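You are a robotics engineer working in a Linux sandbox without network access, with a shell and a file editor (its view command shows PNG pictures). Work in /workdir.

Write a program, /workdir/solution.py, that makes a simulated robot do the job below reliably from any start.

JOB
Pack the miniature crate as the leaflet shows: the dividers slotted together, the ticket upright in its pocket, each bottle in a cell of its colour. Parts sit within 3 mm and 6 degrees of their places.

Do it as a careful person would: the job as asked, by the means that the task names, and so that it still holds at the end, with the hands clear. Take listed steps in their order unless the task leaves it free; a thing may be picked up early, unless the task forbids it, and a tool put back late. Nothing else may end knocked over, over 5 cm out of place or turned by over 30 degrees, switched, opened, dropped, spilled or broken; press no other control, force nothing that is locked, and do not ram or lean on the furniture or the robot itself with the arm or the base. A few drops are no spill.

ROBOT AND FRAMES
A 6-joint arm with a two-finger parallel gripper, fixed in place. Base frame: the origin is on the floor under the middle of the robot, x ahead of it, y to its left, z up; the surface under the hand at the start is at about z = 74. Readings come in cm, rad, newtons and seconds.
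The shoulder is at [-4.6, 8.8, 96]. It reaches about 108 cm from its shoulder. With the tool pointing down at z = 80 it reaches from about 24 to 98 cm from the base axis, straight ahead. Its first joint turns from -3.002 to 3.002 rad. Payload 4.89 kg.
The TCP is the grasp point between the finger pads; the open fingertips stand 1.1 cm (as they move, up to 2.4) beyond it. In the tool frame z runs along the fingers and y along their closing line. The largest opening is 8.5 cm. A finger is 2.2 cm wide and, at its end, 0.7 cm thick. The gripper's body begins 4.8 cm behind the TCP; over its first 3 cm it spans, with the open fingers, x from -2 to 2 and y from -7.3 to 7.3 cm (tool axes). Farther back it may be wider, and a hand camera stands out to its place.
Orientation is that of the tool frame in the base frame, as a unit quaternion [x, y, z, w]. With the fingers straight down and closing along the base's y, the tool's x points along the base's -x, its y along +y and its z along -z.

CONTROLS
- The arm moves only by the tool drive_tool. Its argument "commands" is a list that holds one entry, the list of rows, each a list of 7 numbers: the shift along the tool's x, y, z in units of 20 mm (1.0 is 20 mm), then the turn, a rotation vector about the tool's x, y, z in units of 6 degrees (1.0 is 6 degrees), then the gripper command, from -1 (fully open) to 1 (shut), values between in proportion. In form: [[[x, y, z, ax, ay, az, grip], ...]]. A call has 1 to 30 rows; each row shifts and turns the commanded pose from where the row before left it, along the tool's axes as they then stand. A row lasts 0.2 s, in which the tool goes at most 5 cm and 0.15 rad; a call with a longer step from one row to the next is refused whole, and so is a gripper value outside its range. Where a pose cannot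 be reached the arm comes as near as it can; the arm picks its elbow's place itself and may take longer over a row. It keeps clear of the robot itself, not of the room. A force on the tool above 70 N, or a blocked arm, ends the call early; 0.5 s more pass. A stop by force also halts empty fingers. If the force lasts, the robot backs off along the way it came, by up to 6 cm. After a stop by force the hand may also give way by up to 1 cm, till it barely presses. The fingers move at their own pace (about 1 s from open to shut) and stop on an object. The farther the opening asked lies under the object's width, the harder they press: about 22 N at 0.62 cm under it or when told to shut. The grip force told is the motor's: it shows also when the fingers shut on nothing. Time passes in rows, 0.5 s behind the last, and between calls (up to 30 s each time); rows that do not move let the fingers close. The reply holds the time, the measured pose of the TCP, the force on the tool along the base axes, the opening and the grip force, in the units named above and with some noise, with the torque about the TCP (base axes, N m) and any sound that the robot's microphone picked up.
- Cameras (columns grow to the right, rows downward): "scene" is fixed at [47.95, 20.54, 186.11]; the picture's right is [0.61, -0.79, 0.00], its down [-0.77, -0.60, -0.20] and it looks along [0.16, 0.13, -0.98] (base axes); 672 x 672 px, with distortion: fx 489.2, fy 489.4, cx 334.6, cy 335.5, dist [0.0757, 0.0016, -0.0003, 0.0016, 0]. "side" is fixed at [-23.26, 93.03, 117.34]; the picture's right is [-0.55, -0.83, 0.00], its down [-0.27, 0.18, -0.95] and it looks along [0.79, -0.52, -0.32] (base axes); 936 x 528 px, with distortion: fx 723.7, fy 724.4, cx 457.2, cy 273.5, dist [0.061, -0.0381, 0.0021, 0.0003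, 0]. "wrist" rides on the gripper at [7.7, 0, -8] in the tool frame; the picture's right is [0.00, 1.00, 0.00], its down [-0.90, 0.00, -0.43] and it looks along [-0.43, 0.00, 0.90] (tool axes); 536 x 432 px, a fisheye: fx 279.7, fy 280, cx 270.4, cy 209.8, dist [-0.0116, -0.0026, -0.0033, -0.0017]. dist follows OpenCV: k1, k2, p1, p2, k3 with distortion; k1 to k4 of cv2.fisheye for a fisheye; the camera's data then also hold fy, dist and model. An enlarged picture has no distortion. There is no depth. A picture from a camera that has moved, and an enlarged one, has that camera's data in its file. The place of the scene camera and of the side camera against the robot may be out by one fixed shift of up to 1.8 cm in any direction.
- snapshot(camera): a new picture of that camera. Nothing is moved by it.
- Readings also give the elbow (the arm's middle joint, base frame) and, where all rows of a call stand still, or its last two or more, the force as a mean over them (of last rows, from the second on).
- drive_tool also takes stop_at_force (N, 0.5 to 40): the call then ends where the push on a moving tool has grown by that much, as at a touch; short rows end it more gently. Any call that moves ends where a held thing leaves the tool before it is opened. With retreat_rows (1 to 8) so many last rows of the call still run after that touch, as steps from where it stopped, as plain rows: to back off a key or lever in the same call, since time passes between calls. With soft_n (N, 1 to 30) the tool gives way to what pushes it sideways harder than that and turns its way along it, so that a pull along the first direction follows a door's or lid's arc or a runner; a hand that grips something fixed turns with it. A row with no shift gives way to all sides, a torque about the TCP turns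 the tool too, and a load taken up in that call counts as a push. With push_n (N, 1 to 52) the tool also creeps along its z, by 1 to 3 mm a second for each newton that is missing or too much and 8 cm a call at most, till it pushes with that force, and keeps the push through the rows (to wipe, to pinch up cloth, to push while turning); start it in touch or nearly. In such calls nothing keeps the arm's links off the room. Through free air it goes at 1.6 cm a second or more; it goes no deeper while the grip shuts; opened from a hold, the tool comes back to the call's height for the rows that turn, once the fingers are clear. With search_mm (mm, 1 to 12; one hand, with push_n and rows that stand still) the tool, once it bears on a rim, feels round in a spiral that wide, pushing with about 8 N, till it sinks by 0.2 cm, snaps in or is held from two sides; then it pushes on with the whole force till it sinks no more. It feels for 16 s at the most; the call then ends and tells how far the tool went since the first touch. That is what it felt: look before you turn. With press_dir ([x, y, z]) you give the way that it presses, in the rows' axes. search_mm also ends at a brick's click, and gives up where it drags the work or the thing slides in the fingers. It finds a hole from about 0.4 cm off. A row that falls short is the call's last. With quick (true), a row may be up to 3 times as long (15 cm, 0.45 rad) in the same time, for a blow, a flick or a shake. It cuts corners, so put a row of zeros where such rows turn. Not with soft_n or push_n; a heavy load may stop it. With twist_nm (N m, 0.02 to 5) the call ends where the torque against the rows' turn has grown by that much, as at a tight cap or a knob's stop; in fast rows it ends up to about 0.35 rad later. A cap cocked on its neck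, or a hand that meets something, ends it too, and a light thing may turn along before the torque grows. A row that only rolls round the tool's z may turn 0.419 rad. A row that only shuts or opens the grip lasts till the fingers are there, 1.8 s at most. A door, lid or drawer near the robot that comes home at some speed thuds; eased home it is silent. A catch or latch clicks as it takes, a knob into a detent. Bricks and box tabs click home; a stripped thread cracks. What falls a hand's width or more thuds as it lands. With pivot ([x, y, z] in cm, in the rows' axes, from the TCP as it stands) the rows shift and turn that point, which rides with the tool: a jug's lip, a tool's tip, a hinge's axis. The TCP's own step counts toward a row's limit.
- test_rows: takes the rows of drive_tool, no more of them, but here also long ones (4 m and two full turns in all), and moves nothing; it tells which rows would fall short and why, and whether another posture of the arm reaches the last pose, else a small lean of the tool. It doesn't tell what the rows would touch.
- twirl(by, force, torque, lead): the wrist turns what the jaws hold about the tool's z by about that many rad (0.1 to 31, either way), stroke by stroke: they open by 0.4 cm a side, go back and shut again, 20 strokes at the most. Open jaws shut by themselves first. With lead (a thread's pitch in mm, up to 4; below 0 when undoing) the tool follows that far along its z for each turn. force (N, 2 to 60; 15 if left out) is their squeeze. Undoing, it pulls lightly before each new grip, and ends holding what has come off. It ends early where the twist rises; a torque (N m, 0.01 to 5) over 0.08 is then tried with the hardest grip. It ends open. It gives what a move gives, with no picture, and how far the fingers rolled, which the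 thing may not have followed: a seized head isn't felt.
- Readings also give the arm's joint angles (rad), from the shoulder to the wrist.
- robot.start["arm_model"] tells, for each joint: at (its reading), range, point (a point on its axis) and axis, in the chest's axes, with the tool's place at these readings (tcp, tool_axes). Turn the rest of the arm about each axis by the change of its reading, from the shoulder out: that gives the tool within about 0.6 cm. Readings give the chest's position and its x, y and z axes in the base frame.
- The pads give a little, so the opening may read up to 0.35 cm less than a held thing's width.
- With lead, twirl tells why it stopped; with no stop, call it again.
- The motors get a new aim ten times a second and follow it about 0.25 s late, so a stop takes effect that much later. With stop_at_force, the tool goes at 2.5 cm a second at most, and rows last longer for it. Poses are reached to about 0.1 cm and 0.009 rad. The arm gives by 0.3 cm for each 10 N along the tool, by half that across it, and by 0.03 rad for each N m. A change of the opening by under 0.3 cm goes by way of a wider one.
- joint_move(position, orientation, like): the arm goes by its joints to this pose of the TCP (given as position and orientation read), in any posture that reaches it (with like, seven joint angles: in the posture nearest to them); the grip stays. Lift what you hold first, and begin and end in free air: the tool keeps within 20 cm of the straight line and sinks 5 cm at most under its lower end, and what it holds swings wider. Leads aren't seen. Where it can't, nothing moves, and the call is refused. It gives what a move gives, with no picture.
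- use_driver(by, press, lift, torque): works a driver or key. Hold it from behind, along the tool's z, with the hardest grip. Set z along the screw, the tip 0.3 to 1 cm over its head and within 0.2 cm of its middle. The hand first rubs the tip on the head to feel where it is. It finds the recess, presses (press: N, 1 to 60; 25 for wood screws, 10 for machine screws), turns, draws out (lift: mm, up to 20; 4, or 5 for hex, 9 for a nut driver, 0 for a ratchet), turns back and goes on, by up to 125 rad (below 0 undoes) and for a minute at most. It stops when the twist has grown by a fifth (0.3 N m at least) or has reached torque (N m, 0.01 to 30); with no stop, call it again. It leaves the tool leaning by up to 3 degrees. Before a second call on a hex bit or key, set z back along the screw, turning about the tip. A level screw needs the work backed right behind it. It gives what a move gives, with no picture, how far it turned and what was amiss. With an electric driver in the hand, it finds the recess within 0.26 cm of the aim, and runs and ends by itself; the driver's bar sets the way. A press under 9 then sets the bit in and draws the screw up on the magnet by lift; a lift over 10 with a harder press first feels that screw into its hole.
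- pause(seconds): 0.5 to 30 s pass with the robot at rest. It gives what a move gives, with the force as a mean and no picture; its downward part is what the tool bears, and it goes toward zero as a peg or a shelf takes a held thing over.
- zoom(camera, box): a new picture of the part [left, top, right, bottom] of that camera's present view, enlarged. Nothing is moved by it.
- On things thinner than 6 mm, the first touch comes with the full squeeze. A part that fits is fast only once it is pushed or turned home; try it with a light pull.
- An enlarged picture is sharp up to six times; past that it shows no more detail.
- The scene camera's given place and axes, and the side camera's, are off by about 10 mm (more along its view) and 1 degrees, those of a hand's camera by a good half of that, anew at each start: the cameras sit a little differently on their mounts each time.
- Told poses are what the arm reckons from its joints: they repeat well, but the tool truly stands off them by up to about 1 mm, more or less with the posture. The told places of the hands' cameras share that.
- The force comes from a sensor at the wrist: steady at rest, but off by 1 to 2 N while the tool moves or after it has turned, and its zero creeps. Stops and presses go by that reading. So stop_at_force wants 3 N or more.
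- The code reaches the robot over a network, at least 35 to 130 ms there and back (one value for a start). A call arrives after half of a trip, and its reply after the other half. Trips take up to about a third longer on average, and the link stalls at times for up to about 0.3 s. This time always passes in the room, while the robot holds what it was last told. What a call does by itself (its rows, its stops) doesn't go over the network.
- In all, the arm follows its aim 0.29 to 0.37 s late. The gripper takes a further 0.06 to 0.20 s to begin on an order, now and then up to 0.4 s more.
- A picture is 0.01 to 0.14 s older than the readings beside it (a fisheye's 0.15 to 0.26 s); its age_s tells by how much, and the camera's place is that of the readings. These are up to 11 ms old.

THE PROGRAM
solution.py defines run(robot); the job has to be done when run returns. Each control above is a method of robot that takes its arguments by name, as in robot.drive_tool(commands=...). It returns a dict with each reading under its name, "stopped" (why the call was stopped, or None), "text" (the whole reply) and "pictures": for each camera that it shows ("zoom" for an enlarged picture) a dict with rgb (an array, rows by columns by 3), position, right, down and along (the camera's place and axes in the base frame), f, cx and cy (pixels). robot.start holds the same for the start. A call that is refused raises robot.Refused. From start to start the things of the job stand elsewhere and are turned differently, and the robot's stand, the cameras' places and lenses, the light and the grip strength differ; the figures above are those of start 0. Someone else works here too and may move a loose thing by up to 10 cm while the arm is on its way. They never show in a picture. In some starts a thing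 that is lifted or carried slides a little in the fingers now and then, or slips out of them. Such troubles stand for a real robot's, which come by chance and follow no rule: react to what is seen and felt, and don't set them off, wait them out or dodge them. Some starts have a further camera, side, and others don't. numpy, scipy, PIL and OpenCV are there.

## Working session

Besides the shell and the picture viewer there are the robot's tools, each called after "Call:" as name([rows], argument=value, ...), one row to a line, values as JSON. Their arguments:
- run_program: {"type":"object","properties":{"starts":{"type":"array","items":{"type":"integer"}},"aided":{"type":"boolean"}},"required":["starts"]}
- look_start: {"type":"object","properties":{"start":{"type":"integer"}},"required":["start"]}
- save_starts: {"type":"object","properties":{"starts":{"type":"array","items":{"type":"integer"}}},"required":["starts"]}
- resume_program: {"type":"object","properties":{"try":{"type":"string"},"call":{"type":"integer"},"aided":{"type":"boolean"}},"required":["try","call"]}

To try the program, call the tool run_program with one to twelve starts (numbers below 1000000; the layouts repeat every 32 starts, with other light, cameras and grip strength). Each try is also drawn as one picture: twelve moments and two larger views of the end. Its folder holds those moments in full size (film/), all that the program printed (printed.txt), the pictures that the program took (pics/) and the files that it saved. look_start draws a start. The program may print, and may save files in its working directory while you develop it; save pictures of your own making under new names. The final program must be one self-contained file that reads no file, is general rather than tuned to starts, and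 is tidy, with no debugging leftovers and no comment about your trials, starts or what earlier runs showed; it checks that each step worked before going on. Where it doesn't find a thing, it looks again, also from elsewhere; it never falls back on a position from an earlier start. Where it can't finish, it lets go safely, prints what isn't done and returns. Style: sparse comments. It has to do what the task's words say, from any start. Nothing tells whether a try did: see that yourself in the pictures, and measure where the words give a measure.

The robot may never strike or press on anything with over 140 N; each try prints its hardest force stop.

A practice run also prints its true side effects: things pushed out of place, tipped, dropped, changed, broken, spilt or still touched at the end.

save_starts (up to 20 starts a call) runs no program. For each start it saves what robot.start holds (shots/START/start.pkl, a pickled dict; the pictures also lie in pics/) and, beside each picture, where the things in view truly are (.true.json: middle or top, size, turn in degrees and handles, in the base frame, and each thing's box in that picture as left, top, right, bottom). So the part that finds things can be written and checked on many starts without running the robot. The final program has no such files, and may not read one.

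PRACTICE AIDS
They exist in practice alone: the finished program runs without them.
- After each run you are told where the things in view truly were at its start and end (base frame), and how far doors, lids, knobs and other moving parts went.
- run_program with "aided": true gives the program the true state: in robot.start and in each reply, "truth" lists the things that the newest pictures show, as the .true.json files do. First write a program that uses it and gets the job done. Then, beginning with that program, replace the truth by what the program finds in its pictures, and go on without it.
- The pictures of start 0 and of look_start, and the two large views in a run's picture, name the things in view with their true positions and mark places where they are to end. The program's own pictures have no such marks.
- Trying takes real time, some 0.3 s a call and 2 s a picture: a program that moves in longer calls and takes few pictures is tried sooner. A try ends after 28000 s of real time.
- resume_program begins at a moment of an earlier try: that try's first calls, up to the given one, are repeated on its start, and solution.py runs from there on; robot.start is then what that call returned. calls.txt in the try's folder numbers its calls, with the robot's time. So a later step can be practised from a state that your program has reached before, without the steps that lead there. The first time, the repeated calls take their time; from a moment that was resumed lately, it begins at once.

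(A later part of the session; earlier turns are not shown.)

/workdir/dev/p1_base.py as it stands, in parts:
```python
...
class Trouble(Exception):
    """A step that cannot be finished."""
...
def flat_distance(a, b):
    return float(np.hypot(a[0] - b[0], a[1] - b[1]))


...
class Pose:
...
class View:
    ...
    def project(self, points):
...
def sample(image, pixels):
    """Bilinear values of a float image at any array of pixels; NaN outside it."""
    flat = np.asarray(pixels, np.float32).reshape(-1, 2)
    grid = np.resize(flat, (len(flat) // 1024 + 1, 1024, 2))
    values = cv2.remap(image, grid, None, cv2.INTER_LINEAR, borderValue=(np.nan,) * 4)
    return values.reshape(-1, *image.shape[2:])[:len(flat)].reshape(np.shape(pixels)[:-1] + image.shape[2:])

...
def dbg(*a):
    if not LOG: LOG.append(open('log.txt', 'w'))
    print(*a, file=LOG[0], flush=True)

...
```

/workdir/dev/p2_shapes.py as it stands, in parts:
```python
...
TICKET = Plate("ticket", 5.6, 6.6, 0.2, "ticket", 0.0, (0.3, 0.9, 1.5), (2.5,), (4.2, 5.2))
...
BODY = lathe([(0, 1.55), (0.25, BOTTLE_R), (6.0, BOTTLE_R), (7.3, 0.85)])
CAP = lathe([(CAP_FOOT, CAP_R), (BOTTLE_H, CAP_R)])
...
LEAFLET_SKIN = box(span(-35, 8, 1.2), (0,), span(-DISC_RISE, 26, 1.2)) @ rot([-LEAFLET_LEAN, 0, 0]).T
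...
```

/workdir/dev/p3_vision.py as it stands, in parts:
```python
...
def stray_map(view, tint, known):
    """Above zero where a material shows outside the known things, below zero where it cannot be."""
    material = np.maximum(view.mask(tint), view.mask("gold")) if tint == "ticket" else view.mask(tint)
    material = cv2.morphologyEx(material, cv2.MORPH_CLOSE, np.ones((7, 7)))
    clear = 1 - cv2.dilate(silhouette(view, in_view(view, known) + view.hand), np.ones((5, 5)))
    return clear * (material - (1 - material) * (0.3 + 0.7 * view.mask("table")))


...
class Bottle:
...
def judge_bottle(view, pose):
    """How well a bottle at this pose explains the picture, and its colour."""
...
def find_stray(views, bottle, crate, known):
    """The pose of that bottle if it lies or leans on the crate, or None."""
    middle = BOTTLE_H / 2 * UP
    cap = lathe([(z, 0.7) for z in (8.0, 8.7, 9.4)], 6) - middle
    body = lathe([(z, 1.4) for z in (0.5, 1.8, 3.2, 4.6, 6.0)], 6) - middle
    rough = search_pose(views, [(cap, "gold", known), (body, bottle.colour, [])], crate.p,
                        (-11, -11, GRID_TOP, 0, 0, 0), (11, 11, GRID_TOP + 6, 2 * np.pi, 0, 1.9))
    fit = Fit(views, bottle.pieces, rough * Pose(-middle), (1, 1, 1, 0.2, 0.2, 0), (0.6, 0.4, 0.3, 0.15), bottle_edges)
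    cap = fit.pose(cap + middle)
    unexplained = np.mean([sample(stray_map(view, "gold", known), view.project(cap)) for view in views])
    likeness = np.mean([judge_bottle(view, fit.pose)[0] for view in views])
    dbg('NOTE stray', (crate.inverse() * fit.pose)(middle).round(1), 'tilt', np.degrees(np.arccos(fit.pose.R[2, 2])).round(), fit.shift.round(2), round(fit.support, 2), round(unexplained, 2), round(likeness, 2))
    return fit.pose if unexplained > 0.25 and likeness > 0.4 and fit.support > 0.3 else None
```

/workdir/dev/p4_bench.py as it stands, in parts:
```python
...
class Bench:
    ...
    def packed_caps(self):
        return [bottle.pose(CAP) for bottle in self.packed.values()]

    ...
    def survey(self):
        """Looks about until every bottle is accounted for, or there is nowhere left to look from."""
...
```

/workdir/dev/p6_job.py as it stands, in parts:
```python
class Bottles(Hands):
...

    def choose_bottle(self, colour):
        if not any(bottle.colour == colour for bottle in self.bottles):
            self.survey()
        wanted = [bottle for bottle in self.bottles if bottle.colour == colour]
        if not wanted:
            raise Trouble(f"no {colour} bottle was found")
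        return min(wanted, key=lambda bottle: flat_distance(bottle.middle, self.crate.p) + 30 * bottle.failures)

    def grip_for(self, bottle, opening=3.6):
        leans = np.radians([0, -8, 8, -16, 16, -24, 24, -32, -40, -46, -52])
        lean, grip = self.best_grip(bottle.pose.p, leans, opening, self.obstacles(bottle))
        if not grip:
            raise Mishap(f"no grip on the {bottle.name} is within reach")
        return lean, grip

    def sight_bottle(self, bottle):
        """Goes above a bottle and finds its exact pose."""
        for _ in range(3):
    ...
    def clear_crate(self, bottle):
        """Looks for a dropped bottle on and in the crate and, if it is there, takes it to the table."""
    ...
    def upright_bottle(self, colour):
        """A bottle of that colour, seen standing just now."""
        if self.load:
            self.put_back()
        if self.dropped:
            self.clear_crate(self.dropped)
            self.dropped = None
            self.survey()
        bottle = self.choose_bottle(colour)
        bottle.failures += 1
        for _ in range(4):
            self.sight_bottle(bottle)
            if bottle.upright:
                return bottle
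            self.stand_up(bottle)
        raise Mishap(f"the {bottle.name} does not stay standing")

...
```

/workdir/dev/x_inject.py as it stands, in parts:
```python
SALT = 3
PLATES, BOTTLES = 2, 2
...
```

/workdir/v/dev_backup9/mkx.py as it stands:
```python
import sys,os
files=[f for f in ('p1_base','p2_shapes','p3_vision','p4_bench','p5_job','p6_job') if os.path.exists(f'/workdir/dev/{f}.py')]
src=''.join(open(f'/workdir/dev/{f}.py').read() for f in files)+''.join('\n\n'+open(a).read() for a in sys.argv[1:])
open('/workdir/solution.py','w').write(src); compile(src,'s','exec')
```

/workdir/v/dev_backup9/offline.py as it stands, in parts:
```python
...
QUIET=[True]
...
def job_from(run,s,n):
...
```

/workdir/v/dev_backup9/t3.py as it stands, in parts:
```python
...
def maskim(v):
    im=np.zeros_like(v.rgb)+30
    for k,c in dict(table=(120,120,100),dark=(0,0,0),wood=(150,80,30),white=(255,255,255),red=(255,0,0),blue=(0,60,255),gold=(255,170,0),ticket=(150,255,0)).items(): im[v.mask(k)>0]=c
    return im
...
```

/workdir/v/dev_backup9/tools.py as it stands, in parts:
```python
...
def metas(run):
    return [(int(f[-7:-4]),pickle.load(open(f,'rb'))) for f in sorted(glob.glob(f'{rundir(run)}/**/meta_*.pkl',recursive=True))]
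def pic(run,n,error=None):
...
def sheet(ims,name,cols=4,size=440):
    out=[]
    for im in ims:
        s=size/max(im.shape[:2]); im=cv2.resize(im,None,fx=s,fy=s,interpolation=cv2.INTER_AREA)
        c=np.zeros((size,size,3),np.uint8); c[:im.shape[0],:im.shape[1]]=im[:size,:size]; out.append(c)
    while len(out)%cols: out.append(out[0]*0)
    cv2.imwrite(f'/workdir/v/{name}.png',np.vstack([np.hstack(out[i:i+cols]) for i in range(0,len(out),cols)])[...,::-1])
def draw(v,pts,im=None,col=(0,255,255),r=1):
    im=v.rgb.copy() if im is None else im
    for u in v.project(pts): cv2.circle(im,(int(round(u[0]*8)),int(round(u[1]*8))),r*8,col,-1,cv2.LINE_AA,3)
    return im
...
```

```bash
cd /workdir; for s in 135 140 136 137 138; do echo == $s; grep -E "^(NOTE|MISHAP)" runs/043_start$s/log.txt | tail -22; done
```

```text
== 135
NOTE INJECT short divider 0 0 call 86
MISHAP injected call 87
NOTE found short divider [-0.   5.1  2.3] slope -0.0 roll -0.0
NOTE pinch; ledge [15.2  4.3  6.6] [-7.7  0.   6.6]
NOTE found short divider [15.3  4.1  6.5] slope -1.0 roll 0.0
NOTE hook
NOTE regrip 0.74
NOTE INJECT ticket 0 0 call 228
MISHAP injected call 229
NOTE found ticket [  0.2 -10.1   3.9] slope 88.0 roll 0.0
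NOTE INJECT blue bottle 0.81 0.35 call 283
MISHAP injected call 284
NOTE stray [ 3.  18.8 13.8] tilt 117.0 [-0.32  0.68 -0.57 -0.26 -0.24  0.  ] 0.41 nan 0.0
NOTE strays False 0
NOTE stand up 38.0 5.2 roll 0.0
NOTE INJECT red bottle 0.93 0.35 call 382
MISHAP injected call 383
NOTE stray [ 6.5 -5.7  7. ] tilt 102.0 [-0.13  0.11  0.34  0.17  0.04  0.  ] 0.67 0.38 0.33
NOTE strays False 0
== 140
NOTE INJECT short divider 0.06 0 call 170
MISHAP injected call 171
NOTE found short divider [ 0.9 -6.4  5.2] slope 90.0 roll 0.0
NOTE INJECT ticket 0 0 call 224
MISHAP injected call 225
NOTE found ticket [ -0.9 -10.    3.9] slope 90.0 roll -0.0
NOTE INJECT blue bottle 0.93 0.0 call 407
MISHAP injected call 408
NOTE stray [-2.2  4.5  5.2] tilt 3.0 [ 0.08  0.25 -1.37  0.05  0.01  0.  ] 0.69 0.0 0.72
NOTE strays False 0
NOTE stand up 45.0 5.2 roll 0.0
NOTE INJECT white bottle 0.93 0.0 call 449
MISHAP injected call 450
NOTE stray [-0.7 11.  18.9] tilt 34.0 [-0.03 -0.15  1.11 -0.    0.02  0.  ] 0.26 nan 0.0
NOTE strays False 0
NOTE stand up 45.0 5.2 roll 0.0
== 136
NOTE hook
MISHAP the fingers missed the fallen long divider call 66
NOTE found long divider [-3.7 11.3  2.3] slope 1.0 roll -0.0
NOTE hook
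MISHAP the fingers missed the fallen long divider call 83
NOTE found long divider [-3.8 12.8  1.6] slope 30.0 roll -0.0
NOTE hook
NOTE regrip 0.39
NOTE INJECT short divider 0 0 call 161
MISHAP injected call 162
NOTE found short divider [-0.1  2.   3.7] slope 90.0 roll 0.0
NOTE INJECT white bottle 0.66 0.0 call 331
MISHAP injected call 332
NOTE stray [4.2 4.2 8.2] tilt 65.0 [ 0.03 -0.21 -0.29  0.02 -0.02  0.  ] 0.89 1.0 0.79
NOTE strays True 0
NOTE stand up 45.0 5.2 roll 0.0
MISHAP the white bottle is not where it was call 354
NOTE INJECT white bottle 0.93 0.35 call 446
MISHAP injected call 447
NOTE stray [ 2.4 -4.3  7.9] tilt 98.0 [-0.96 -2.66  0.45 -0.24  0.09  0.  ] 0.64 0.75 0.81
NOTE strays True 0
NOTE stand up 45.0 3.6399999999999997 roll -0.0
== 137
NOTE INJECT long divider 0 0 call 38
MISHAP injected call 39
NOTE found long divider [ 0.  10.   3.6] slope 90.0 roll 0.0
NOTE INJECT ticket 0.03 0 call 208
MISHAP injected call 209
NOTE found ticket [-10.6 -13.1   0. ] slope -1.0 roll -0.01
NOTE pinch; ledge [-3.7  0.   2.3] [-28.7  -8.7   2.3]
NOTE found ticket [-3.7  0.2  2.3] slope -0.0 roll 0.0
NOTE hook
NOTE regrip 0.3
NOTE INJECT blue bottle 0.93 0.35 call 295
MISHAP injected call 296
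NOTE stray [-4.1  4.8  9.6] tilt 28.0 [-0.07  0.19 -0.66  0.07 -0.01  0.  ] 0.64 0.78 0.81
NOTE strays True 0
NOTE stand up 45.0 5.2 roll 0.0
NOTE INJECT blue bottle 0.29 0.35 call 448
MISHAP injected call 449
NOTE stray [  1.4 -13.6   4.8] tilt 5.0 [-0.07  0.4  -0.52  0.06  0.01  0.  ] 0.69 1.0 0.83
NOTE strays True 0
== 138
NOTE INJECT short divider 0 0 call 180
MISHAP injected call 181
NOTE found short divider [-0.  -6.   3.6] slope 89.0 roll 0.01
NOTE INJECT red bottle 1.0 0.0 call 253
MISHAP injected call 254
NOTE stray [-6.3  4.1  5.3] tilt 2.0 [-0.27  0.2  -1.03  0.02  0.04  0.  ] 0.67 1.0 0.9
NOTE strays True 1
NOTE INJECT blue bottle 1.0 0.35 call 294
MISHAP injected call 295
NOTE stray [ 2.6 15.  11.7] tilt 44.0 [-0.29 -0.58 -1.32 -0.01 -0.04  0.  ] 0.3 nan 0.0
NOTE strays False 0
NOTE stand up 14.999999999999998 5.2 roll -0.25
NOTE stand up 45.0 5.2 roll 0.0
MISHAP it slipped out of the fingers call 335
NOTE stray [-0.  19.8 13.9] tilt 114.0 [0. 0. 0. 0. 0. 0.] 0.0 nan 0.0
NOTE strays False 0
MISHAP it slipped out of the fingers call 433
NOTE stray [-6.4 -0.   5.1] tilt 1.0 [ 0.   -0.57 -1.87 -0.09  0.02  0.  ] 0.73 0.0 0.72
NOTE strays False 0
MISHAP it slipped out of the fingers call 503
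NOTE stray [-6.3 -4.   5.4] tilt 1.0 [ 0.83 -0.21 -1.86 -0.03 -0.11  0.  ] 0.63 0.0 0.64
NOTE strays False 0
```

View /workdir/runs/043_start135/film.png

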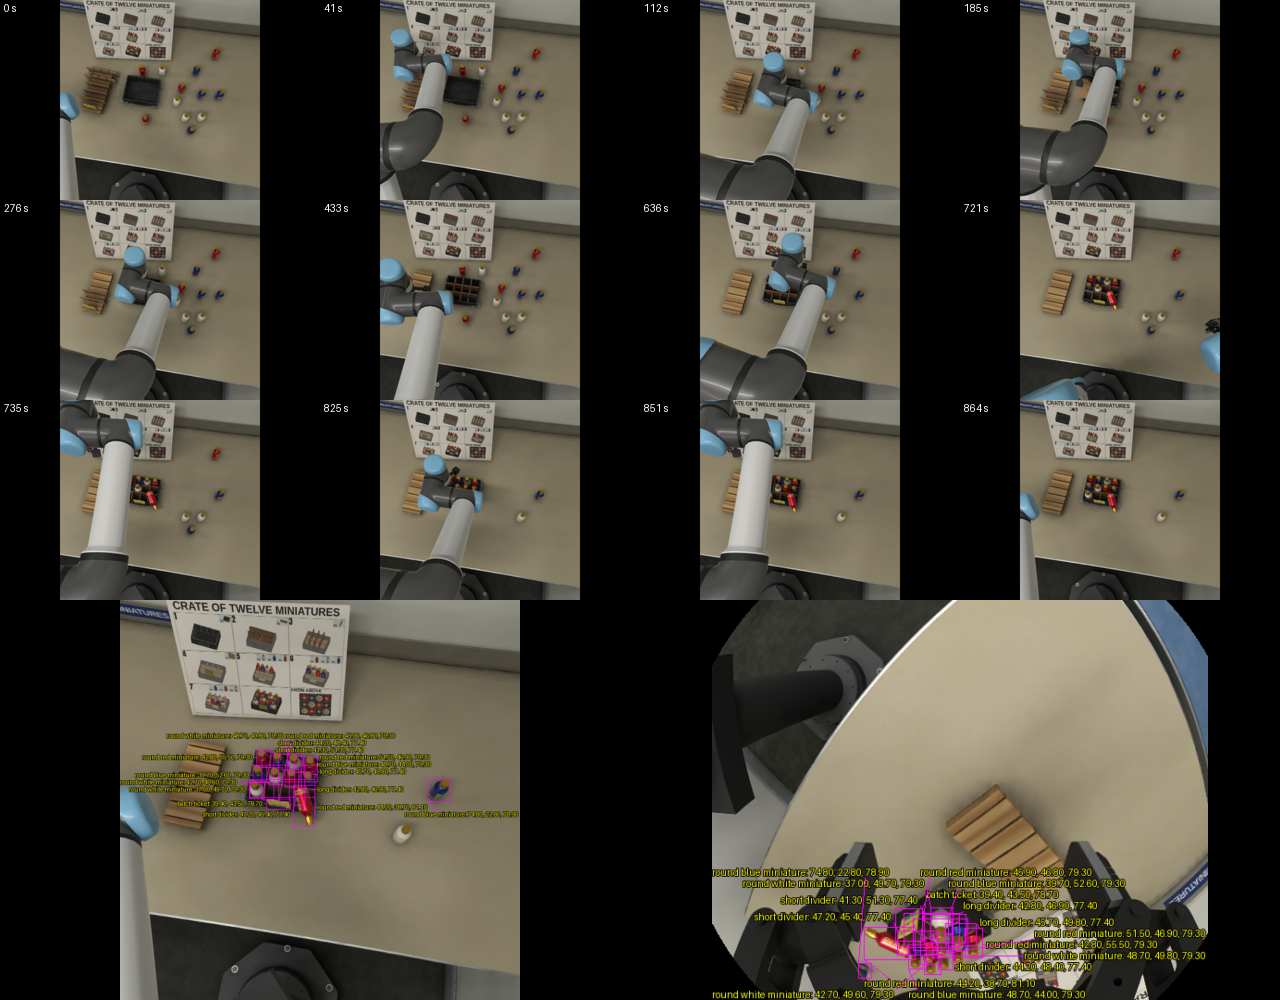

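```bash
cd /workdir/dev; cat > t_stray.py <<'E'
from offline import *
import sys
QUIET[0]=False
run,s,col,k=int(sys.argv[1]),int(sys.argv[2]),sys.argv[3],int(sys.argv[4])
ms=[(n,m) for n,m in metas((run,s)) if m['tag']=='stray']
print(run,s,[n for n,_ in ms])
g=ms[3*k:3*k+3]
job=job_from(run,s,g[-1][0])
views=[pic((run,s),n) for n,_ in g]
ticket=job.parts[-1]
b=Bottle(col,Pose([0,0,0]))
known=[ticket.pose(TICKET.corners)]+job.packed_caps()+[job.leaflet(LEAFLET_SKIN)]
keep=[]
F=Fit
class Fit(F):
    def __init__(s,*a,**k): F.__init__(s,*a,**k); keep.append(s)
p=find_stray(views,b,job.crate,known)
p=keep[-1].pose
print([judge_bottle(v,p) for v in views])
sheet([draw(v,p(np.r_[BODY,CAP])) for v in views]+[maskim(v) for v in views],'stray',3,450)
E
python3 t_stray.py 43 135 red 1
```

```text
43 135 [49, 50, 51, 66, 67, 68]
search 0.88 [44.81, 39.76, 81.73, 2.87, -0.02, -1.62]
NOTE stray [ 6.6 -5.7  7. ] tilt 102.0 [ 0.17 -0.15  0.32 -0.17 -0.05  0.  ] 0.69 0.38 0.32Traceback (most recent call last):
  File "/workdir/dev/t_stray.py", line 18, in <module>
    p=keep[-1].pose
      ~~~~^^^^
IndexError: list index out of range
```

View /workdir/v/stray.png

```text
The path /workdir/v/stray.png does not exist. Please provide a valid path.
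```

```bash
cd /workdir/dev; sed -i 's/^p=find_stray/import tools; tools.Fit=Fit\np=find_stray/' t_stray.py; python3 t_stray.py 43 135 red 1
```

```text
43 135 [49, 50, 51, 66, 67, 68]
search 0.88 [44.81, 39.76, 81.73, 2.87, -0.02, -1.62]
NOTE stray [ 6.6 -5.7  7. ] tilt 102.0 [ 0.17 -0.15  0.32 -0.17 -0.05  0.  ] 0.69 0.38 0.32
[(np.float32(0.4716227), 'red'), (np.float32(0.0), 'red'), (np.float32(0.5005285), 'red')]
```

View /workdir/v/stray.png

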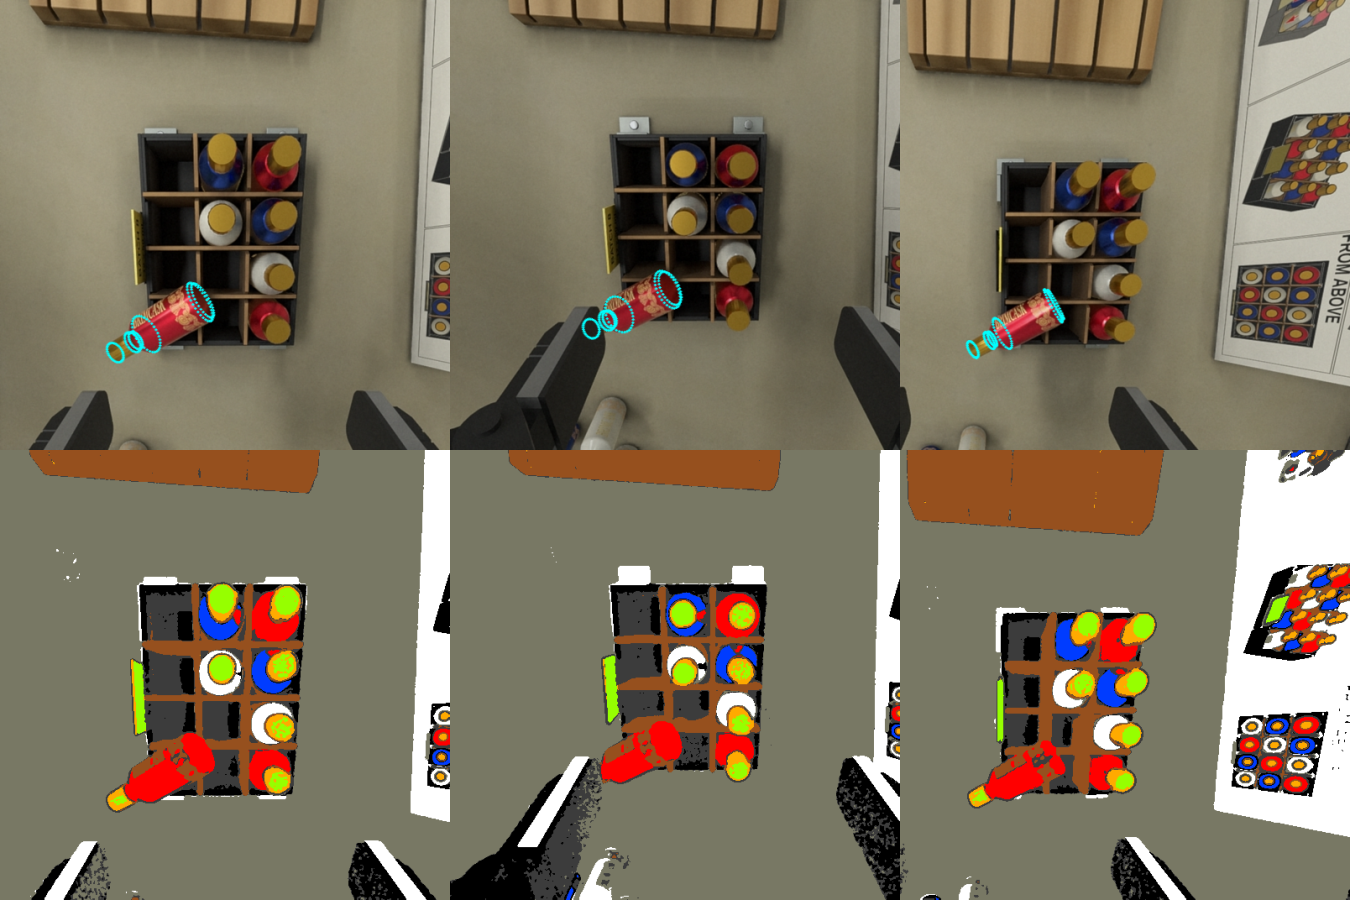

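```bash
cd /workdir/dev; python3 - <<'E'
s=open('p3_vision.py').read()
old=s[s.index('    cap = fit.pose(cap + middle)\n'):s.index("    dbg('NOTE stray'")]
new='''    caps = [sample(stray_map(view, "gold", known), view.project(fit.pose(cap + middle))) for view in views]
    unexplained = np.median(np.nan_to_num(caps).mean(1))
    likeness = np.median([judge_bottle(view, fit.pose)[0] for view in views])
'''
s=s.replace(old,new).replace('unexplained > 0.25 and likeness > 0.4 and','unexplained > 0.3 and likeness > 0.35 and')
open('p3_vision.py','w').write(s)
s=open('p6_job.py').read()
old=s[s.index('    def choose_bottle'):s.index('    def grip_for')]
new='''    def choose_bottle(self, colour):
        """The nearest loose bottle of that colour, once any that was dropped or is missing has been looked for."""
        wanted = lambda: [bottle for bottle in self.bottles if bottle.colour == colour]
        if self.dropped:
            self.clear_crate(self.dropped)
            self.dropped = None
            self.survey()
        if not wanted():
            self.survey()
        if not wanted():
            self.clear_crate(Bottle(colour, None))
            self.survey()
        if not wanted():
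            raise Trouble(f"no {colour} bottle was found")
        return min(wanted(), key=lambda bottle: flat_distance(bottle.middle, self.crate.p) + 30 * bottle.failures)

'''
s=s.replace(old,new)
old='''        if self.dropped:
            self.clear_crate(self.dropped)
            self.dropped = None
            self.survey()
        bottle = self.choose_bottle(colour)
'''
assert old in s
s=s.replace(old,'        bottle = self.choose_bottle(colour)\n')
open('p6_job.py','w').write(s)
E
for a in "135 red 0" "135 red 1" "140 blue 0" "140 white 1" "136 white 0" "136 white 1" "137 blue 0" "137 blue 1" "138 red 0" "138 blue 1" "138 blue 2" "138 blue 3" "138 red 3" "138 white 3" "138 red 4"; do python3 t_stray.py 43 $a | grep NOTE; done
sed -i 's/^SALT = 3/SALT = 4/' x_inject.py; python3 mkx.py x_inject.py
```

```text
NOTE stray [  4.7 -15.1   4.6] tilt 0.0 [ 0.33 -0.07 -1.14 -0.02 -0.09  0.  ] 0.89 1.0 1.0
NOTE stray [ 6.6 -5.7  7. ] tilt 102.0 [ 0.17 -0.15  0.32 -0.17 -0.05  0.  ] 0.69 0.44 0.47
NOTE stray [-2.2  4.5  5.2] tilt 3.0 [-0.36 -0.05 -1.45 -0.03  0.05  0.  ] 0.69 0.0 0.72
NOTE stray [-0.1 12.1 17.2] tilt 34.0 [ 0.31 -0.25 -0.81  0.    0.04  0.  ] 0.28 0.0 0.0
NOTE stray [4.2 4.2 8.2] tilt 65.0 [ 0.03 -0.23 -0.31  0.02 -0.03  0.  ] 0.89 1.0 0.81
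NOTE stray [ 2.5 -4.2  8.3] tilt 104.0 [-0.76 -2.95  1.23 -0.19  0.04  0.  ] 0.39 0.7 0.71
NOTE stray [-4.1  4.8  9.6] tilt 28.0 [-0.06  0.19 -0.66  0.07 -0.01  0.  ] 0.64 0.73 0.79
NOTE stray [  1.5 -13.6   4.7] tilt 5.0 [ 0.05  0.04 -0.76  0.03 -0.02  0.  ] 0.5 1.0 0.78
NOTE stray [-6.4  4.   5.3] tilt 2.0 [ 0.2   0.14 -1.01  0.02 -0.02  0.  ] 0.69 1.0 0.93
NOTE stray [ 2.2 12.6 16.9] tilt 37.0 [-0.32  0.92 -1.36  0.1   0.02  0.  ] 0.27 0.0 0.0
NOTE stray [ 2.8 20.3 16.3] tilt 51.0 [-0.18  0.18  0.28 -0.01 -0.02  0.  ] 0.8 0.0 0.0
NOTE stray [-6.3 -0.   5.1] tilt 1.0 [-0.49 -0.42 -1.54 -0.04  0.08  0.  ] 0.58 0.0 0.62
NOTE stray [-6.2  4.2  5.2] tilt 1.0 [ 0.11 -0.59 -1.71 -0.1  -0.02  0.  ] 0.75 0.0 0.91
NOTE stray [19.7  4.1  6. ] tilt 10.0 [ 0.31 -0.75 -1.34  0.08 -0.02  0.  ] 0.74 0.11 0.0
NOTE stray [-6.2  4.2  5.3] tilt 1.0 [ 0.05 -0.59 -1.62 -0.09 -0.01  0.  ] 0.72 0.0 0.88
```

Call:
run_program(starts=[142,143,160,161,162,163,164,165], aided=true)

```text
start 142: the program ran to its end; ended at 669 s after 372 calls; force stops 0; side effects: none; picture: runs/044_start142/film.png
truly, at the start (base frame, cm): long divider middle [32.1, 83.6, 77.6], turned -42.0 degrees; long divider middle [34.8, 86.6, 77.6], turned -42.0 degrees; short divider middle [24.1, 74.7, 77.6], turned -42.0 degrees; short divider middle [26.8, 77.7, 77.6], turned -42.0 degrees; short divider middle [29.4, 80.7, 77.6], turned -42.0 degrees; batch ticket middle [21.5, 71.8, 77.9], turned -42.0 degrees; round red miniature middle [73.3, 56.1, 78.9], turned 127.0 degrees; round blue miniature middle [61.6, 34.6, 78.9], turned -175.0 degrees; round white miniature middle [58.5, 54.8, 78.9], turned 119.0 degrees; round red miniature middle [41.9, 55.7, 78.9], turned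 72.0 degrees; round blue miniature middle [30.4, 54.8, 78.9], turned -159.0 degrees; round white miniature middle [64.7, 51.2, 78.9], turned 74.0 degrees; round red miniature middle [78.7, 47.3, 78.9], turned -103.0 degrees; round blue miniature middle [75.8, 38.8, 78.9], turned 25.0 degrees; round white miniature middle [81.7, 58.9, 78.9], turned -87.0 degrees; round red miniature middle [64.8, 64.3, 78.9], turned -23.0 degrees
truly, at the end (base frame, cm): long divider middle [46.4, 64.7, 77.4], turned -45.0 degrees; long divider middle [49.3, 67.5, 77.4], turned -45.0 degrees; short divider middle [45.0, 69.0, 77.4], turned -135.0 degrees; short divider middle [50.7, 63.2, 77.4], turned -135.0 degrees; short divider middle [47.8, 66.1, 77.4], turned -135.0 degrees; batch ticket middle [43.0, 61.2, 78.7], turned -46.0 degrees; round red miniature middle [73.3, 56.1, 78.9], turned 127.0 degrees; round blue miniature middle [61.6, 34.6, 78.9], turned -175.0 degrees; round white miniature middle [52.3, 67.5, 79.3], turned 81.0 degrees; round red miniature middle [46.4, 73.5, 79.3], turned 72.0 degrees; round blue miniature middle [49.3, 65.0, 81.8], turned -113.0 degrees; round white miniature middle [64.7, 51.2, 78.9], turned 74.0 degrees; round red miniature middle [78.7, 47.3, 78.9], turned -103.0 degrees; round blue miniature middle [75.8, 38.8, 78.9], turned 25.0 degrees; round white miniature middle [81.7, 58.9, 78.9], turned -87.0 degrees; round red miniature middle [55.1, 64.7, 79.3], turned -8.0 degrees
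INJECT long divider 0 0 call 27
Trying again: injected.
INJECT long divider 0 0 call 94
Trying again: injected.
INJECT white bottle 1.0 0.35 call 293
Trying again: injected.
INJECT blue bottle 0.93 0.35 call 351
Trying again: injected.
Stopped: there is no free place on the table.
Not in place: the bottle in row 2, place 1, the bottle in row 2, place 2, the bottle in row 2, place 3, the bottle in row 2, place 4, the bottle in row 3, place 1, the bottle in row 3, place 2, the bottle in row 3, place 3, the bottle in row 3, place 4.

start 143: the program ran to its end; ended at 988 s after 548 calls; force stops 0; side effects: none; picture: runs/044_start143/film.png
truly, at the start (base frame, cm): long divider middle [26.2, 80.7, 77.6], turned -52.0 degrees; long divider middle [29.3, 83.2, 77.6], turned -52.0 degrees; short divider middle [16.8, 73.3, 77.6], turned -52.0 degrees; short divider middle [19.9, 75.7, 77.6], turned -52.0 degrees; short divider middle [23.0, 78.2, 77.6], turned -52.0 degrees; batch ticket middle [13.7, 70.8, 77.9], turned -52.0 degrees; round red miniature middle [47.7, 68.9, 78.9], turned -163.0 degrees; round blue miniature middle [56.2, 64.4, 78.9], turned 105.0 degrees; round white miniature middle [64.1, 38.0, 78.9], turned 142.0 degrees; round red miniature middle [29.0, 46.4, 78.9], turned 62.0 degrees; round blue miniature middle [64.2, 48.3, 78.9], turned -72.0 degrees; round white miniature middle [75.9, 54.6, 78.9], turned -176.0 degrees; round red miniature middle [89.0, 41.0, 78.9], turned -152.0 degrees; round blue miniature middle [56.4, 40.4, 78.9], turned 131.0 degrees; round white miniature middle [53.8, 46.9, 78.9], turned 170.0 degrees; round red miniature middle [60.7, 24.2, 78.9], turned -99.0 degrees
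truly, at the end (base frame, cm): long divider middle [39.2, 57.5, 77.4], turned -45.0 degrees; long divider middle [42.1, 60.5, 77.4], turned -45.0 degrees; short divider middle [37.8, 61.8, 77.4], turned -135.0 degrees; short divider middle [43.6, 56.1, 77.4], turned 45.0 degrees; short divider middle [40.6, 59.0, 77.4], turned 45.0 degrees; batch ticket middle [35.8, 54.1, 78.7], turned -44.0 degrees; round red miniature middle [39.1, 66.2, 79.3], turned -163.0 degrees; round blue miniature middle [36.2, 63.4, 79.3], turned 60.0 degrees; round white miniature middle [64.1, 38.0, 78.9], turned 142.0 degrees; round red miniature middle [47.9, 57.6, 79.3], turned 62.0 degrees; round blue miniature middle [64.2, 48.3, 78.9], turned -72.0 degrees; round white miniature middle [75.9, 54.6, 78.9], turned -176.0 degrees; round red miniature middle [88.4, 41.2, 78.9], turned -150.0 degrees; round blue miniature middle [56.4, 40.4, 78.9], turned 131.0 degrees; round white miniature middle [45.0, 60.3, 79.3], turned -167.0 degrees; round red miniature middle [42.2, 59.3, 83.1], turned -48.0 degrees
INJECT long divider 0 0 call 32
Trying again: injected.
INJECT short divider 0 0 call 155
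Trying again: injected.
INJECT red bottle 0.93 0.35 call 372
Trying again: injected.
Trying again: the red bottle does not enter its cell.
Trying again: the red bottle does not enter its cell.
Trying again: the red bottle does not enter its cell.
Trying again: it slipped out of the fingers.
Trying again: the red bottle does not enter its cell.
Trying again: the red bottle does not enter its cell.
Trying again: the red bottle does not enter its cell.
Trying again: the red bottle does not enter its cell.
Trying again: the red bottle does not enter its cell.
Stopped: too many attempts went wrong.
Not in place: the bottle in row 2, place 3, the bottle in row 2, place 4, the bottle in row 3, place 1, the bottle in row 3, place 2, the bottle in row 3, place 3, the bottle in row 3, place 4.

start 160: the program ran to its end; ended at 1068 s after 574 calls; force stops 0; side effects: none; picture: runs/044_start160/film.png
truly, at the start (base frame, cm): long divider middle [41.2, 72.3, 77.6], turned -21.0 degrees; long divider middle [42.6, 76.1, 77.6], turned -21.0 degrees; short divider middle [37.0, 61.1, 77.6], turned -21.0 degrees; short divider middle [38.4, 64.8, 77.6], turned -21.0 degrees; short divider middle [39.8, 68.6, 77.6], turned -21.0 degrees; batch ticket middle [35.7, 57.4, 77.9], turned -21.0 degrees; round red miniature middle [89.4, 32.8, 78.9], turned 159.0 degrees; round blue miniature middle [73.4, 51.8, 78.9], turned -11.0 degrees; round white miniature middle [78.9, 29.4, 78.9], turned -180.0 degrees; round red miniature middle [78.5, 43.3, 78.9], turned 129.0 degrees; round blue miniature middle [55.0, 28.8, 78.9], turned 65.0 degrees; round white miniature middle [84.3, 45.5, 78.9], turned 46.0 degrees; round red miniature middle [60.2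, 15.7, 78.9], turned -170.0 degrees; round blue miniature middle [80.5, 17.8, 78.9], turned -119.0 degrees; round white miniature middle [68.2, 31.3, 78.9], turned 4.0 degrees; round red miniature middle [100.3, 43.3, 78.9], turned 10.0 degrees
truly, at the end (base frame, cm): long divider middle [53.3, 50.6, 77.4], turned -45.0 degrees; long divider middle [56.2, 53.5, 77.4], turned -45.0 degrees; short divider middle [51.8, 54.9, 77.4], turned -135.0 degrees; short divider middle [57.7, 49.1, 77.4], turned 45.0 degrees; short divider middle [54.7, 52.1, 77.4], turned 45.0 degrees; batch ticket middle [49.8, 47.1, 78.7], turned -44.0 degrees; round red miniature middle [56.1, 50.5, 79.3], turned -40.0 degrees; round blue miniature middle [50.4, 56.2, 79.3], turned 50.0 degrees; round white miniature middle [56.1, 44.7, 79.3], turned -165.0 degrees; round red miniature middle [53.2, 59.2, 79.3], turned -155.0 degrees; round blue miniature middle [59.0, 47.7, 79.3], turned 110.0 degrees; round white miniature middle [47.6, 53.6, 79.3], turned 3.0 degrees; round red miniature middle [62.1, 50.5, 79.3], turned -140.0 degrees; round blue miniature middle [53.3, 47.7, 79.3], turned -88.0 degrees; round white miniature middle [53.3, 53.4, 79.3], turned 19.0 degrees; round red miniature middle [50.3, 50.5, 79.3], turned 55.0 degrees
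INJECT short divider 0.59 0 call 158
Trying again: injected.
INJECT ticket 0 0 call 218
Trying again: injected.
INJECT red bottle 0.0 0.35 call 313
Trying again: injected.
INJECT red bottle 0.11 0.35 call 439
Trying again: injected.
Trying again: the blue bottle is not where it was.
The crate is packed.

start 161: the program ran to its end; ended at 972 s after 487 calls; force stops 0; side effects: none; picture: runs/044_start161/film.png
truly, at the start (base frame, cm): long divider middle [35.0, 82.0, 77.6], turned -29.0 degrees; long divider middle [36.9, 85.5, 77.6], turned -29.0 degrees; short divider middle [29.2, 71.5, 77.6], turned -29.0 degrees; short divider middle [31.1, 75.0, 77.6], turned -29.0 degrees; short divider middle [33.0, 78.5, 77.6], turned -29.0 degrees; batch ticket middle [27.3, 68.1, 77.9], turned -29.0 degrees; round red miniature middle [61.1, 24.7, 78.9], turned 166.0 degrees; round blue miniature middle [50.9, 39.4, 78.9], turned -111.0 degrees; round white miniature middle [66.1, 31.7, 78.9], turned 102.0 degrees; round red miniature middle [55.9, 66.4, 78.9], turned -135.0 degrees; round blue miniature middle [44.0, 32.7, 78.9], turned 155.0 degrees; round white miniature middle [78.5, 54.6, 78.9], turned 159.0 degrees; round red miniature middle [59.0, 60.2, 78.9], turned -30.0 degrees; round blue miniature middle [84.2, 29.5, 78.9], turned 155.0 degrees; round white miniature middle [73.9, 17.9, 78.9], turned 148.0 degrees; round red miniature middle [76.5, 45.5, 78.9], turned -157.0 degrees
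truly, at the end (base frame, cm): long divider middle [42.8, 54.1, 77.4], turned -44.0 degrees; long divider middle [45.6, 57.0, 77.4], turned -44.0 degrees; short divider middle [41.2, 58.4, 77.4], turned 46.0 degrees; short divider middle [47.1, 52.7, 77.4], turned 46.0 degrees; short divider middle [44.2, 55.6, 77.4], turned -134.0 degrees; batch ticket middle [39.4, 50.6, 78.7], turned -44.0 degrees; round red miniature middle [39.9, 54.2, 79.3], turned -164.0 degrees; round blue miniature middle [45.5, 60.0, 79.3], turned -96.0 degrees; round white miniature middle [48.4, 57.2, 79.3], turned 126.0 degrees; round red miniature middle [51.4, 54.2, 79.3], turned -135.0 degrees; round blue miniature middle [48.7, 51.4, 79.3], turned 170.0 degrees; round white miniature middle [42.7, 57.1, 79.3], turned -171.0 degrees; round red miniature middle [42.7, 62.8, 79.3], turned -15.0 degrees; round blue miniature middle [42.7, 51.3, 79.3], turned -130.0 degrees; round white miniature middle [45.7, 48.2, 79.3], turned 148.0 degrees; round red miniature middle [45.6, 54.1, 79.3], turned -128.0 degrees
INJECT long divider 0 0 call 29
Trying again: injected.
INJECT short divider 0 0 call 162
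Trying again: injected.
INJECT white bottle 0.45 0.0 call 299
Trying again: injected.
INJECT white bottle 1.0 0.35 call 399
Trying again: injected.
The crate is packed.

start 162: the program ran to its end; ended at 948 s after 539 calls; force stops 0; side effects: none; picture: runs/044_start162/film.png
truly, at the start (base frame, cm): long divider middle [33.7, 87.7, 77.6], turned -62.0 degrees; long divider middle [37.3, 89.6, 77.6], turned -62.0 degrees; short divider middle [23.1, 82.1, 77.6], turned -62.0 degrees; short divider middle [26.7, 84.0, 77.6], turned -62.0 degrees; short divider middle [30.2, 85.9, 77.6], turned -62.0 degrees; batch ticket middle [19.7, 80.3, 77.9], turned -62.0 degrees; round red miniature middle [51.3, 28.7, 78.9], turned 7.0 degrees; round blue miniature middle [63.4, 66.9, 78.9], turned 99.0 degrees; round white miniature middle [48.8, 75.2, 78.9], turned 33.0 degrees; round red miniature middle [52.5, 43.5, 78.9], turned 115.0 degrees; round blue miniature middle [39.8, 48.8, 78.9], turned -105.0 degrees; round white miniature middle [77.4, 48.2, 78.9], turned 4.0 degrees; round red miniature middle [64.1, 28.9, 78.9], turned -10.0 degrees; round blue miniature middle [54.4, 58.7, 78.9], turned -86.0 degrees; round white miniature middle [70.4, 52.6, 78.9], turned 62.0 degrees; round red miniature middle [64.7, 57.4, 78.9], turned 124.0 degrees
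truly, at the end (base frame, cm): long divider middle [39.2, 64.7, 77.4], turned -45.0 degrees; long divider middle [42.1, 67.5, 77.4], turned -45.0 degrees; short divider middle [37.7, 69.0, 77.4], turned -135.0 degrees; short divider middle [43.5, 63.2, 77.4], turned -135.0 degrees; short divider middle [40.7, 66.1, 77.4], turned -135.0 degrees; batch ticket middle [35.7, 61.1, 78.7], turned -45.0 degrees; round red miniature middle [42.2, 64.8, 79.3], turned 53.0 degrees; round blue miniature middle [45.1, 61.9, 79.3], turned 144.0 degrees; round white miniature middle [47.7, 75.7, 78.9], turned 24.0 degrees; round red miniature middle [39.3, 73.3, 79.3], turned 145.0 degrees; round blue miniature middle [36.4, 70.4, 79.3], turned -150.0 degrees; round white miniature middle [33.6, 67.5, 79.3], turned 34.0 degrees; round red miniature middle [36.3, 64.8, 79.3], turned 20.0 degrees; round blue miniature middle [42.2, 70.5, 79.3], turned -71.0 degrees; round white miniature middle [45.1, 67.5, 79.3], turned 77.0 degrees; round red miniature middle [48.0, 64.7, 79.3], turned 139.0 degrees
INJECT long divider 0 0 call 43
Trying again: injected.
INJECT ticket 0 0 call 216
Trying again: injected.
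INJECT white bottle 0.0 0.35 call 287
Trying again: injected.
Trying again: the blue bottle is not where it was.
INJECT blue bottle 0.93 0.35 call 419
Trying again: injected.
Trying again: the fingers missed the blue bottle.
Trying again: the fingers missed the blue bottle.
Trying again: the fingers missed the blue bottle.
Trying again: the fingers missed the blue bottle.
Trying again: the fingers missed the blue bottle.
Trying again: the fingers missed the blue bottle.
Trying again: the fingers missed the blue bottle.
Trying again: the fingers missed the blue bottle.
Trying again: the fingers missed the blue bottle.
Stopped: too many attempts went wrong.
Not in place: the bottle in row 3, place 3, the bottle in row 3, place 4.

start 163: the program ran to its end; ended at 631 s after 332 calls; force stops 0; side effects: none; picture: runs/044_start163/film.png
truly, at the start (base frame, cm): long divider middle [31.4, 73.6, 77.6], turned -16.0 degrees; long divider middle [32.5, 77.4, 77.6], turned -16.0 degrees; short divider middle [28.1, 62.0, 77.6], turned -16.0 degrees; short divider middle [29.2, 65.9, 77.6], turned -16.0 degrees; short divider middle [30.3, 69.7, 77.6], turned -16.0 degrees; batch ticket middle [27.1, 58.3, 77.9], turned -16.0 degrees; round red miniature middle [75.2, 52.8, 78.9], turned -24.0 degrees; round blue miniature middle [69.7, 61.6, 78.9], turned -65.0 degrees; round white miniature middle [89.7, 34.7, 78.9], turned 139.0 degrees; round red miniature middle [39.3, 45.2, 78.9], turned -92.0 degrees; round blue miniature middle [94.0, 40.2, 78.9], turned 21.0 degrees; round white miniature middle [65.3, 37.8, 78.9], turned 61.0 degrees; round red miniature middle [54.6, 33.8, 78.9], turned -74.0 degrees; round blue miniature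 middle [85.0, 31.5, 78.9], turned -123.0 degrees; round white miniature middle [82.8, 50.2, 78.9], turned -103.0 degrees; round red miniature middle [72.7, 40.2, 78.9], turned -2.0 degrees
truly, at the end (base frame, cm): long divider middle [53.4, 50.4, 77.4], turned -45.0 degrees; long divider middle [56.4, 53.3, 77.4], turned -45.0 degrees; short divider middle [52.0, 54.8, 77.4], turned -136.0 degrees; short divider middle [57.8, 49.0, 77.4], turned 45.0 degrees; short divider middle [54.9, 51.9, 77.4], turned 45.0 degrees; batch ticket middle [50.7, 45.0, 76.6], turned -135.0 degrees; round red miniature middle [75.2, 52.8, 78.9], turned -24.0 degrees; round blue miniature middle [69.7, 61.6, 78.9], turned -65.0 degrees; round white miniature middle [89.7, 34.7, 78.9], turned 139.0 degrees; round red miniature middle [39.3, 45.2, 78.9], turned -92.0 degrees; round blue miniature middle [94.0, 40.2, 78.9], turned 21.0 degrees; round white miniature middle [65.3, 37.8, 78.9], turned 61.0 degrees; round red miniature middle [54.6, 33.8, 78.9], turned -74.0 degrees; round blue miniature middle [85.0, 31.5, 78.9], turned -123.0 degrees; round white miniature middle [82.8, 50.2, 78.9], turned -103.0 degrees; round red miniature middle [72.7, 40.2, 78.9], turned -2.0 degrees
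INJECT short divider 0 0 call 160
Trying again: injected.
INJECT ticket 0.8 0 call 239
Trying again: injected.
Trying again: the fallen ticket cannot be taken.
Trying again: the fallen ticket cannot be taken.
Trying again: the fallen ticket cannot be taken.
Trying again: the fallen ticket cannot be taken.
Trying again: the fallen ticket cannot be taken.
Trying again: the fallen ticket cannot be taken.
Trying again: the fallen ticket cannot be taken.
Trying again: the fallen ticket cannot be taken.
Trying again: the fallen ticket cannot be taken.
Stopped: too many attempts went wrong.
Not in place: the ticket, the bottle in row 1, place 1, the bottle in row 1, place 2, the bottle in row 1, place 3, the bottle in row 1, place 4, the bottle in row 2, place 1, the bottle in row 2, place 2, the bottle in row 2, place 3, the bottle in row 2, place 4, the bottle in row 3, place 1, the bottle in row 3, place 2, the bottle in row 3, place 3, the bottle in row 3, place 4.

start 164: the program ran to its end; ended at 873 s after 479 calls; force stops 0; side effects: none; picture: runs/044_start164/film.png
truly, at the start (base frame, cm): long divider middle [24.4, 92.8, 77.6], turned -44.0 degrees; long divider middle [27.2, 95.7, 77.6], turned -44.0 degrees; short divider middle [16.1, 84.2, 77.6], turned -44.0 degrees; short divider middle [18.9, 87.1, 77.6], turned -44.0 degrees; short divider middle [21.6, 90.0, 77.6], turned -44.0 degrees; batch ticket middle [13.4, 81.3, 77.9], turned -44.0 degrees; round red miniature middle [32.9, 56.7, 78.9], turned 124.0 degrees; round blue miniature middle [52.5, 30.4, 78.9], turned -62.0 degrees; round white miniature middle [59.4, 65.2, 78.9], turned 94.0 degrees; round red miniature middle [28.5, 79.8, 78.9], turned -42.0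 degrees; round blue miniature middle [37.3, 51.3, 78.9], turned -81.0 degrees; round white miniature middle [68.7, 63.9, 78.9], turned 35.0 degrees; round red miniature middle [69.5, 33.7, 78.9], turned -17.0 degrees; round blue miniature middle [59.2, 39.9, 78.9], turned -75.0 degrees; round white miniature middle [76.5, 51.2, 78.9], turned -91.0 degrees; round red miniature middle [50.7, 52.7, 78.9], turned -175.0 degrees
truly, at the end (base frame, cm): long divider middle [39.2, 64.6, 77.4], turned -45.0 degrees; long divider middle [42.0, 67.5, 77.4], turned -45.0 degrees; short divider middle [37.7, 69.0, 77.4], turned -135.0 degrees; short divider middle [43.5, 63.1, 77.4], turned -135.0 degrees; short divider middle [40.7, 66.0, 77.4], turned 45.0 degrees; batch ticket middle [35.8, 61.1, 78.7], turned -44.0 degrees; round red miniature middle [39.3, 73.4, 79.3], turned 124.0 degrees; round blue miniature middle [39.2, 61.7, 79.3], turned -34.0 degrees; round white miniature middle [44.9, 67.3, 79.3], turned 109.0 degrees; round red miniature middle [36.5, 64.4, 79.3], turned -82.0 degrees; round blue miniature middle [42.0, 70.4, 79.3], turned -81.0 degrees; round white miniature middle [39.2, 67.5, 79.3], turned 35.0 degrees; round red miniature middle [42.2, 64.6, 79.3], turned -17.0 degrees; round blue miniature middle [45.1, 61.8, 79.3], turned -45.0 degrees; round white miniature middle [33.4, 67.5, 79.3], turned -61.0 degrees; round red miniature middle [47.8, 64.6, 79.3], turned -160.0 degrees
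INJECT long divider 0.09 0 call 61
Trying again: injected.
INJECT short divider 0 0 call 135
Trying again: injected.
INJECT red bottle 1.0 0.35 call 352
Trying again: injected.
INJECT blue bottle 0.0 0.0 call 434
Trying again: injected.
The crate is packed.

start 165: the program ran to its end; ended at 1028 s after 536 calls; force stops 0; side effects: none; picture: runs/044_start165/film.png
truly, at the start (base frame, cm): long divider middle [29.4, 72.3, 77.6], turned -46.0 degrees; long divider middle [32.3, 75.1, 77.6], turned -46.0 degrees; short divider middle [20.7, 64.0, 77.6], turned -46.0 degrees; short divider middle [23.6, 66.8, 77.6], turned -46.0 degrees; short divider middle [26.5, 69.6, 77.6], turned -46.0 degrees; batch ticket middle [17.9, 61.3, 77.9], turned -46.0 degrees; round red miniature middle [61.2, 40.6, 78.9], turned -146.0 degrees; round blue miniature middle [87.7, 51.9, 78.9], turned -109.0 degrees; round white miniature middle [46.8, 39.2, 78.9], turned 14.0 degrees; round red miniature middle [69.2, 59.8, 78.9], turned 127.0 degrees; round blue miniature middle [38.3, 32.2, 78.9], turned -25.0 degrees; round white miniature middle [68.5, 44.3, 78.9], turned 5.0 degrees; round red miniature middle [61.8, 67.4, 78.9], turned 178.0 degrees; round blue miniature middle [78.6, 36.9, 78.9], turned -23.0 degrees; round white miniature middle [44.8, 73.1, 78.9], turned -16.0 degrees; round red miniature middle [60.4, 17.5, 78.9], turned -13.0 degrees
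truly, at the end (base frame, cm): long divider middle [50.0, 54.0, 77.4], turned -45.0 degrees; long divider middle [52.9, 57.0, 77.4], turned -45.0 degrees; short divider middle [48.5, 58.4, 77.4], turned -135.0 degrees; short divider middle [54.3, 52.6, 77.4], turned -135.0 degrees; short divider middle [51.4, 55.5, 77.4], turned -135.0 degrees; batch ticket middle [46.5, 50.7, 78.7], turned 137.0 degrees; round red miniature middle [58.8, 54.2, 79.3], turned -132.0 degrees; round blue miniature middle [87.7, 51.9, 78.9], turned -109.0 degrees; round white miniature middle [55.9, 56.8, 79.4], turned 31.0 degrees; round red miniature middle [69.2, 59.8, 78.9], turned 127.0 degrees; round blue miniature middle [52.8, 60.2, 79.4], turned -10.0 degrees; round white miniature middle [68.5, 44.2, 78.9], turned 9.0 degrees; round red miniature middle [50.0, 62.8, 79.3], turned 178.0 degrees; round blue miniature middle [47.0, 59.8, 79.3], turned 52.0 degrees; round white miniature middle [45.1, 72.9, 78.9], turned -15.0 degrees; round red miniature middle [60.4, 17.5, 78.9], turned -13.0 degrees
INJECT short divider 0 0 call 126
Trying again: injected.
INJECT ticket 0 0 call 206
Trying again: injected.
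Trying again: the fingers missed the fallen ticket.
INJECT blue bottle 0.93 0.35 call 381
Trying again: injected.
Trying again: the white bottle does not enter its cell.
Trying again: the white bottle does not enter its cell.
Trying again: it slipped out of the fingers.
Trying again: the white bottle does not enter its cell.
Trying again: the white bottle does not enter its cell.
Trying again: the white bottle does not enter its cell.
Trying again: the white bottle does not enter its cell.
Trying again: the white bottle does not enter its cell.
Trying again: the white bottle does not enter its cell.
Trying again: the white bottle does not enter its cell.
Stopped: too many attempts went wrong.
Not in place: the bottle in row 2, place 2, the bottle in row 2, place 3, the bottle in row 2, place 4, the bottle in row 3, place 1, the bottle in row 3, place 2, the bottle in row 3, place 3, the bottle in row 3, place 4.
```

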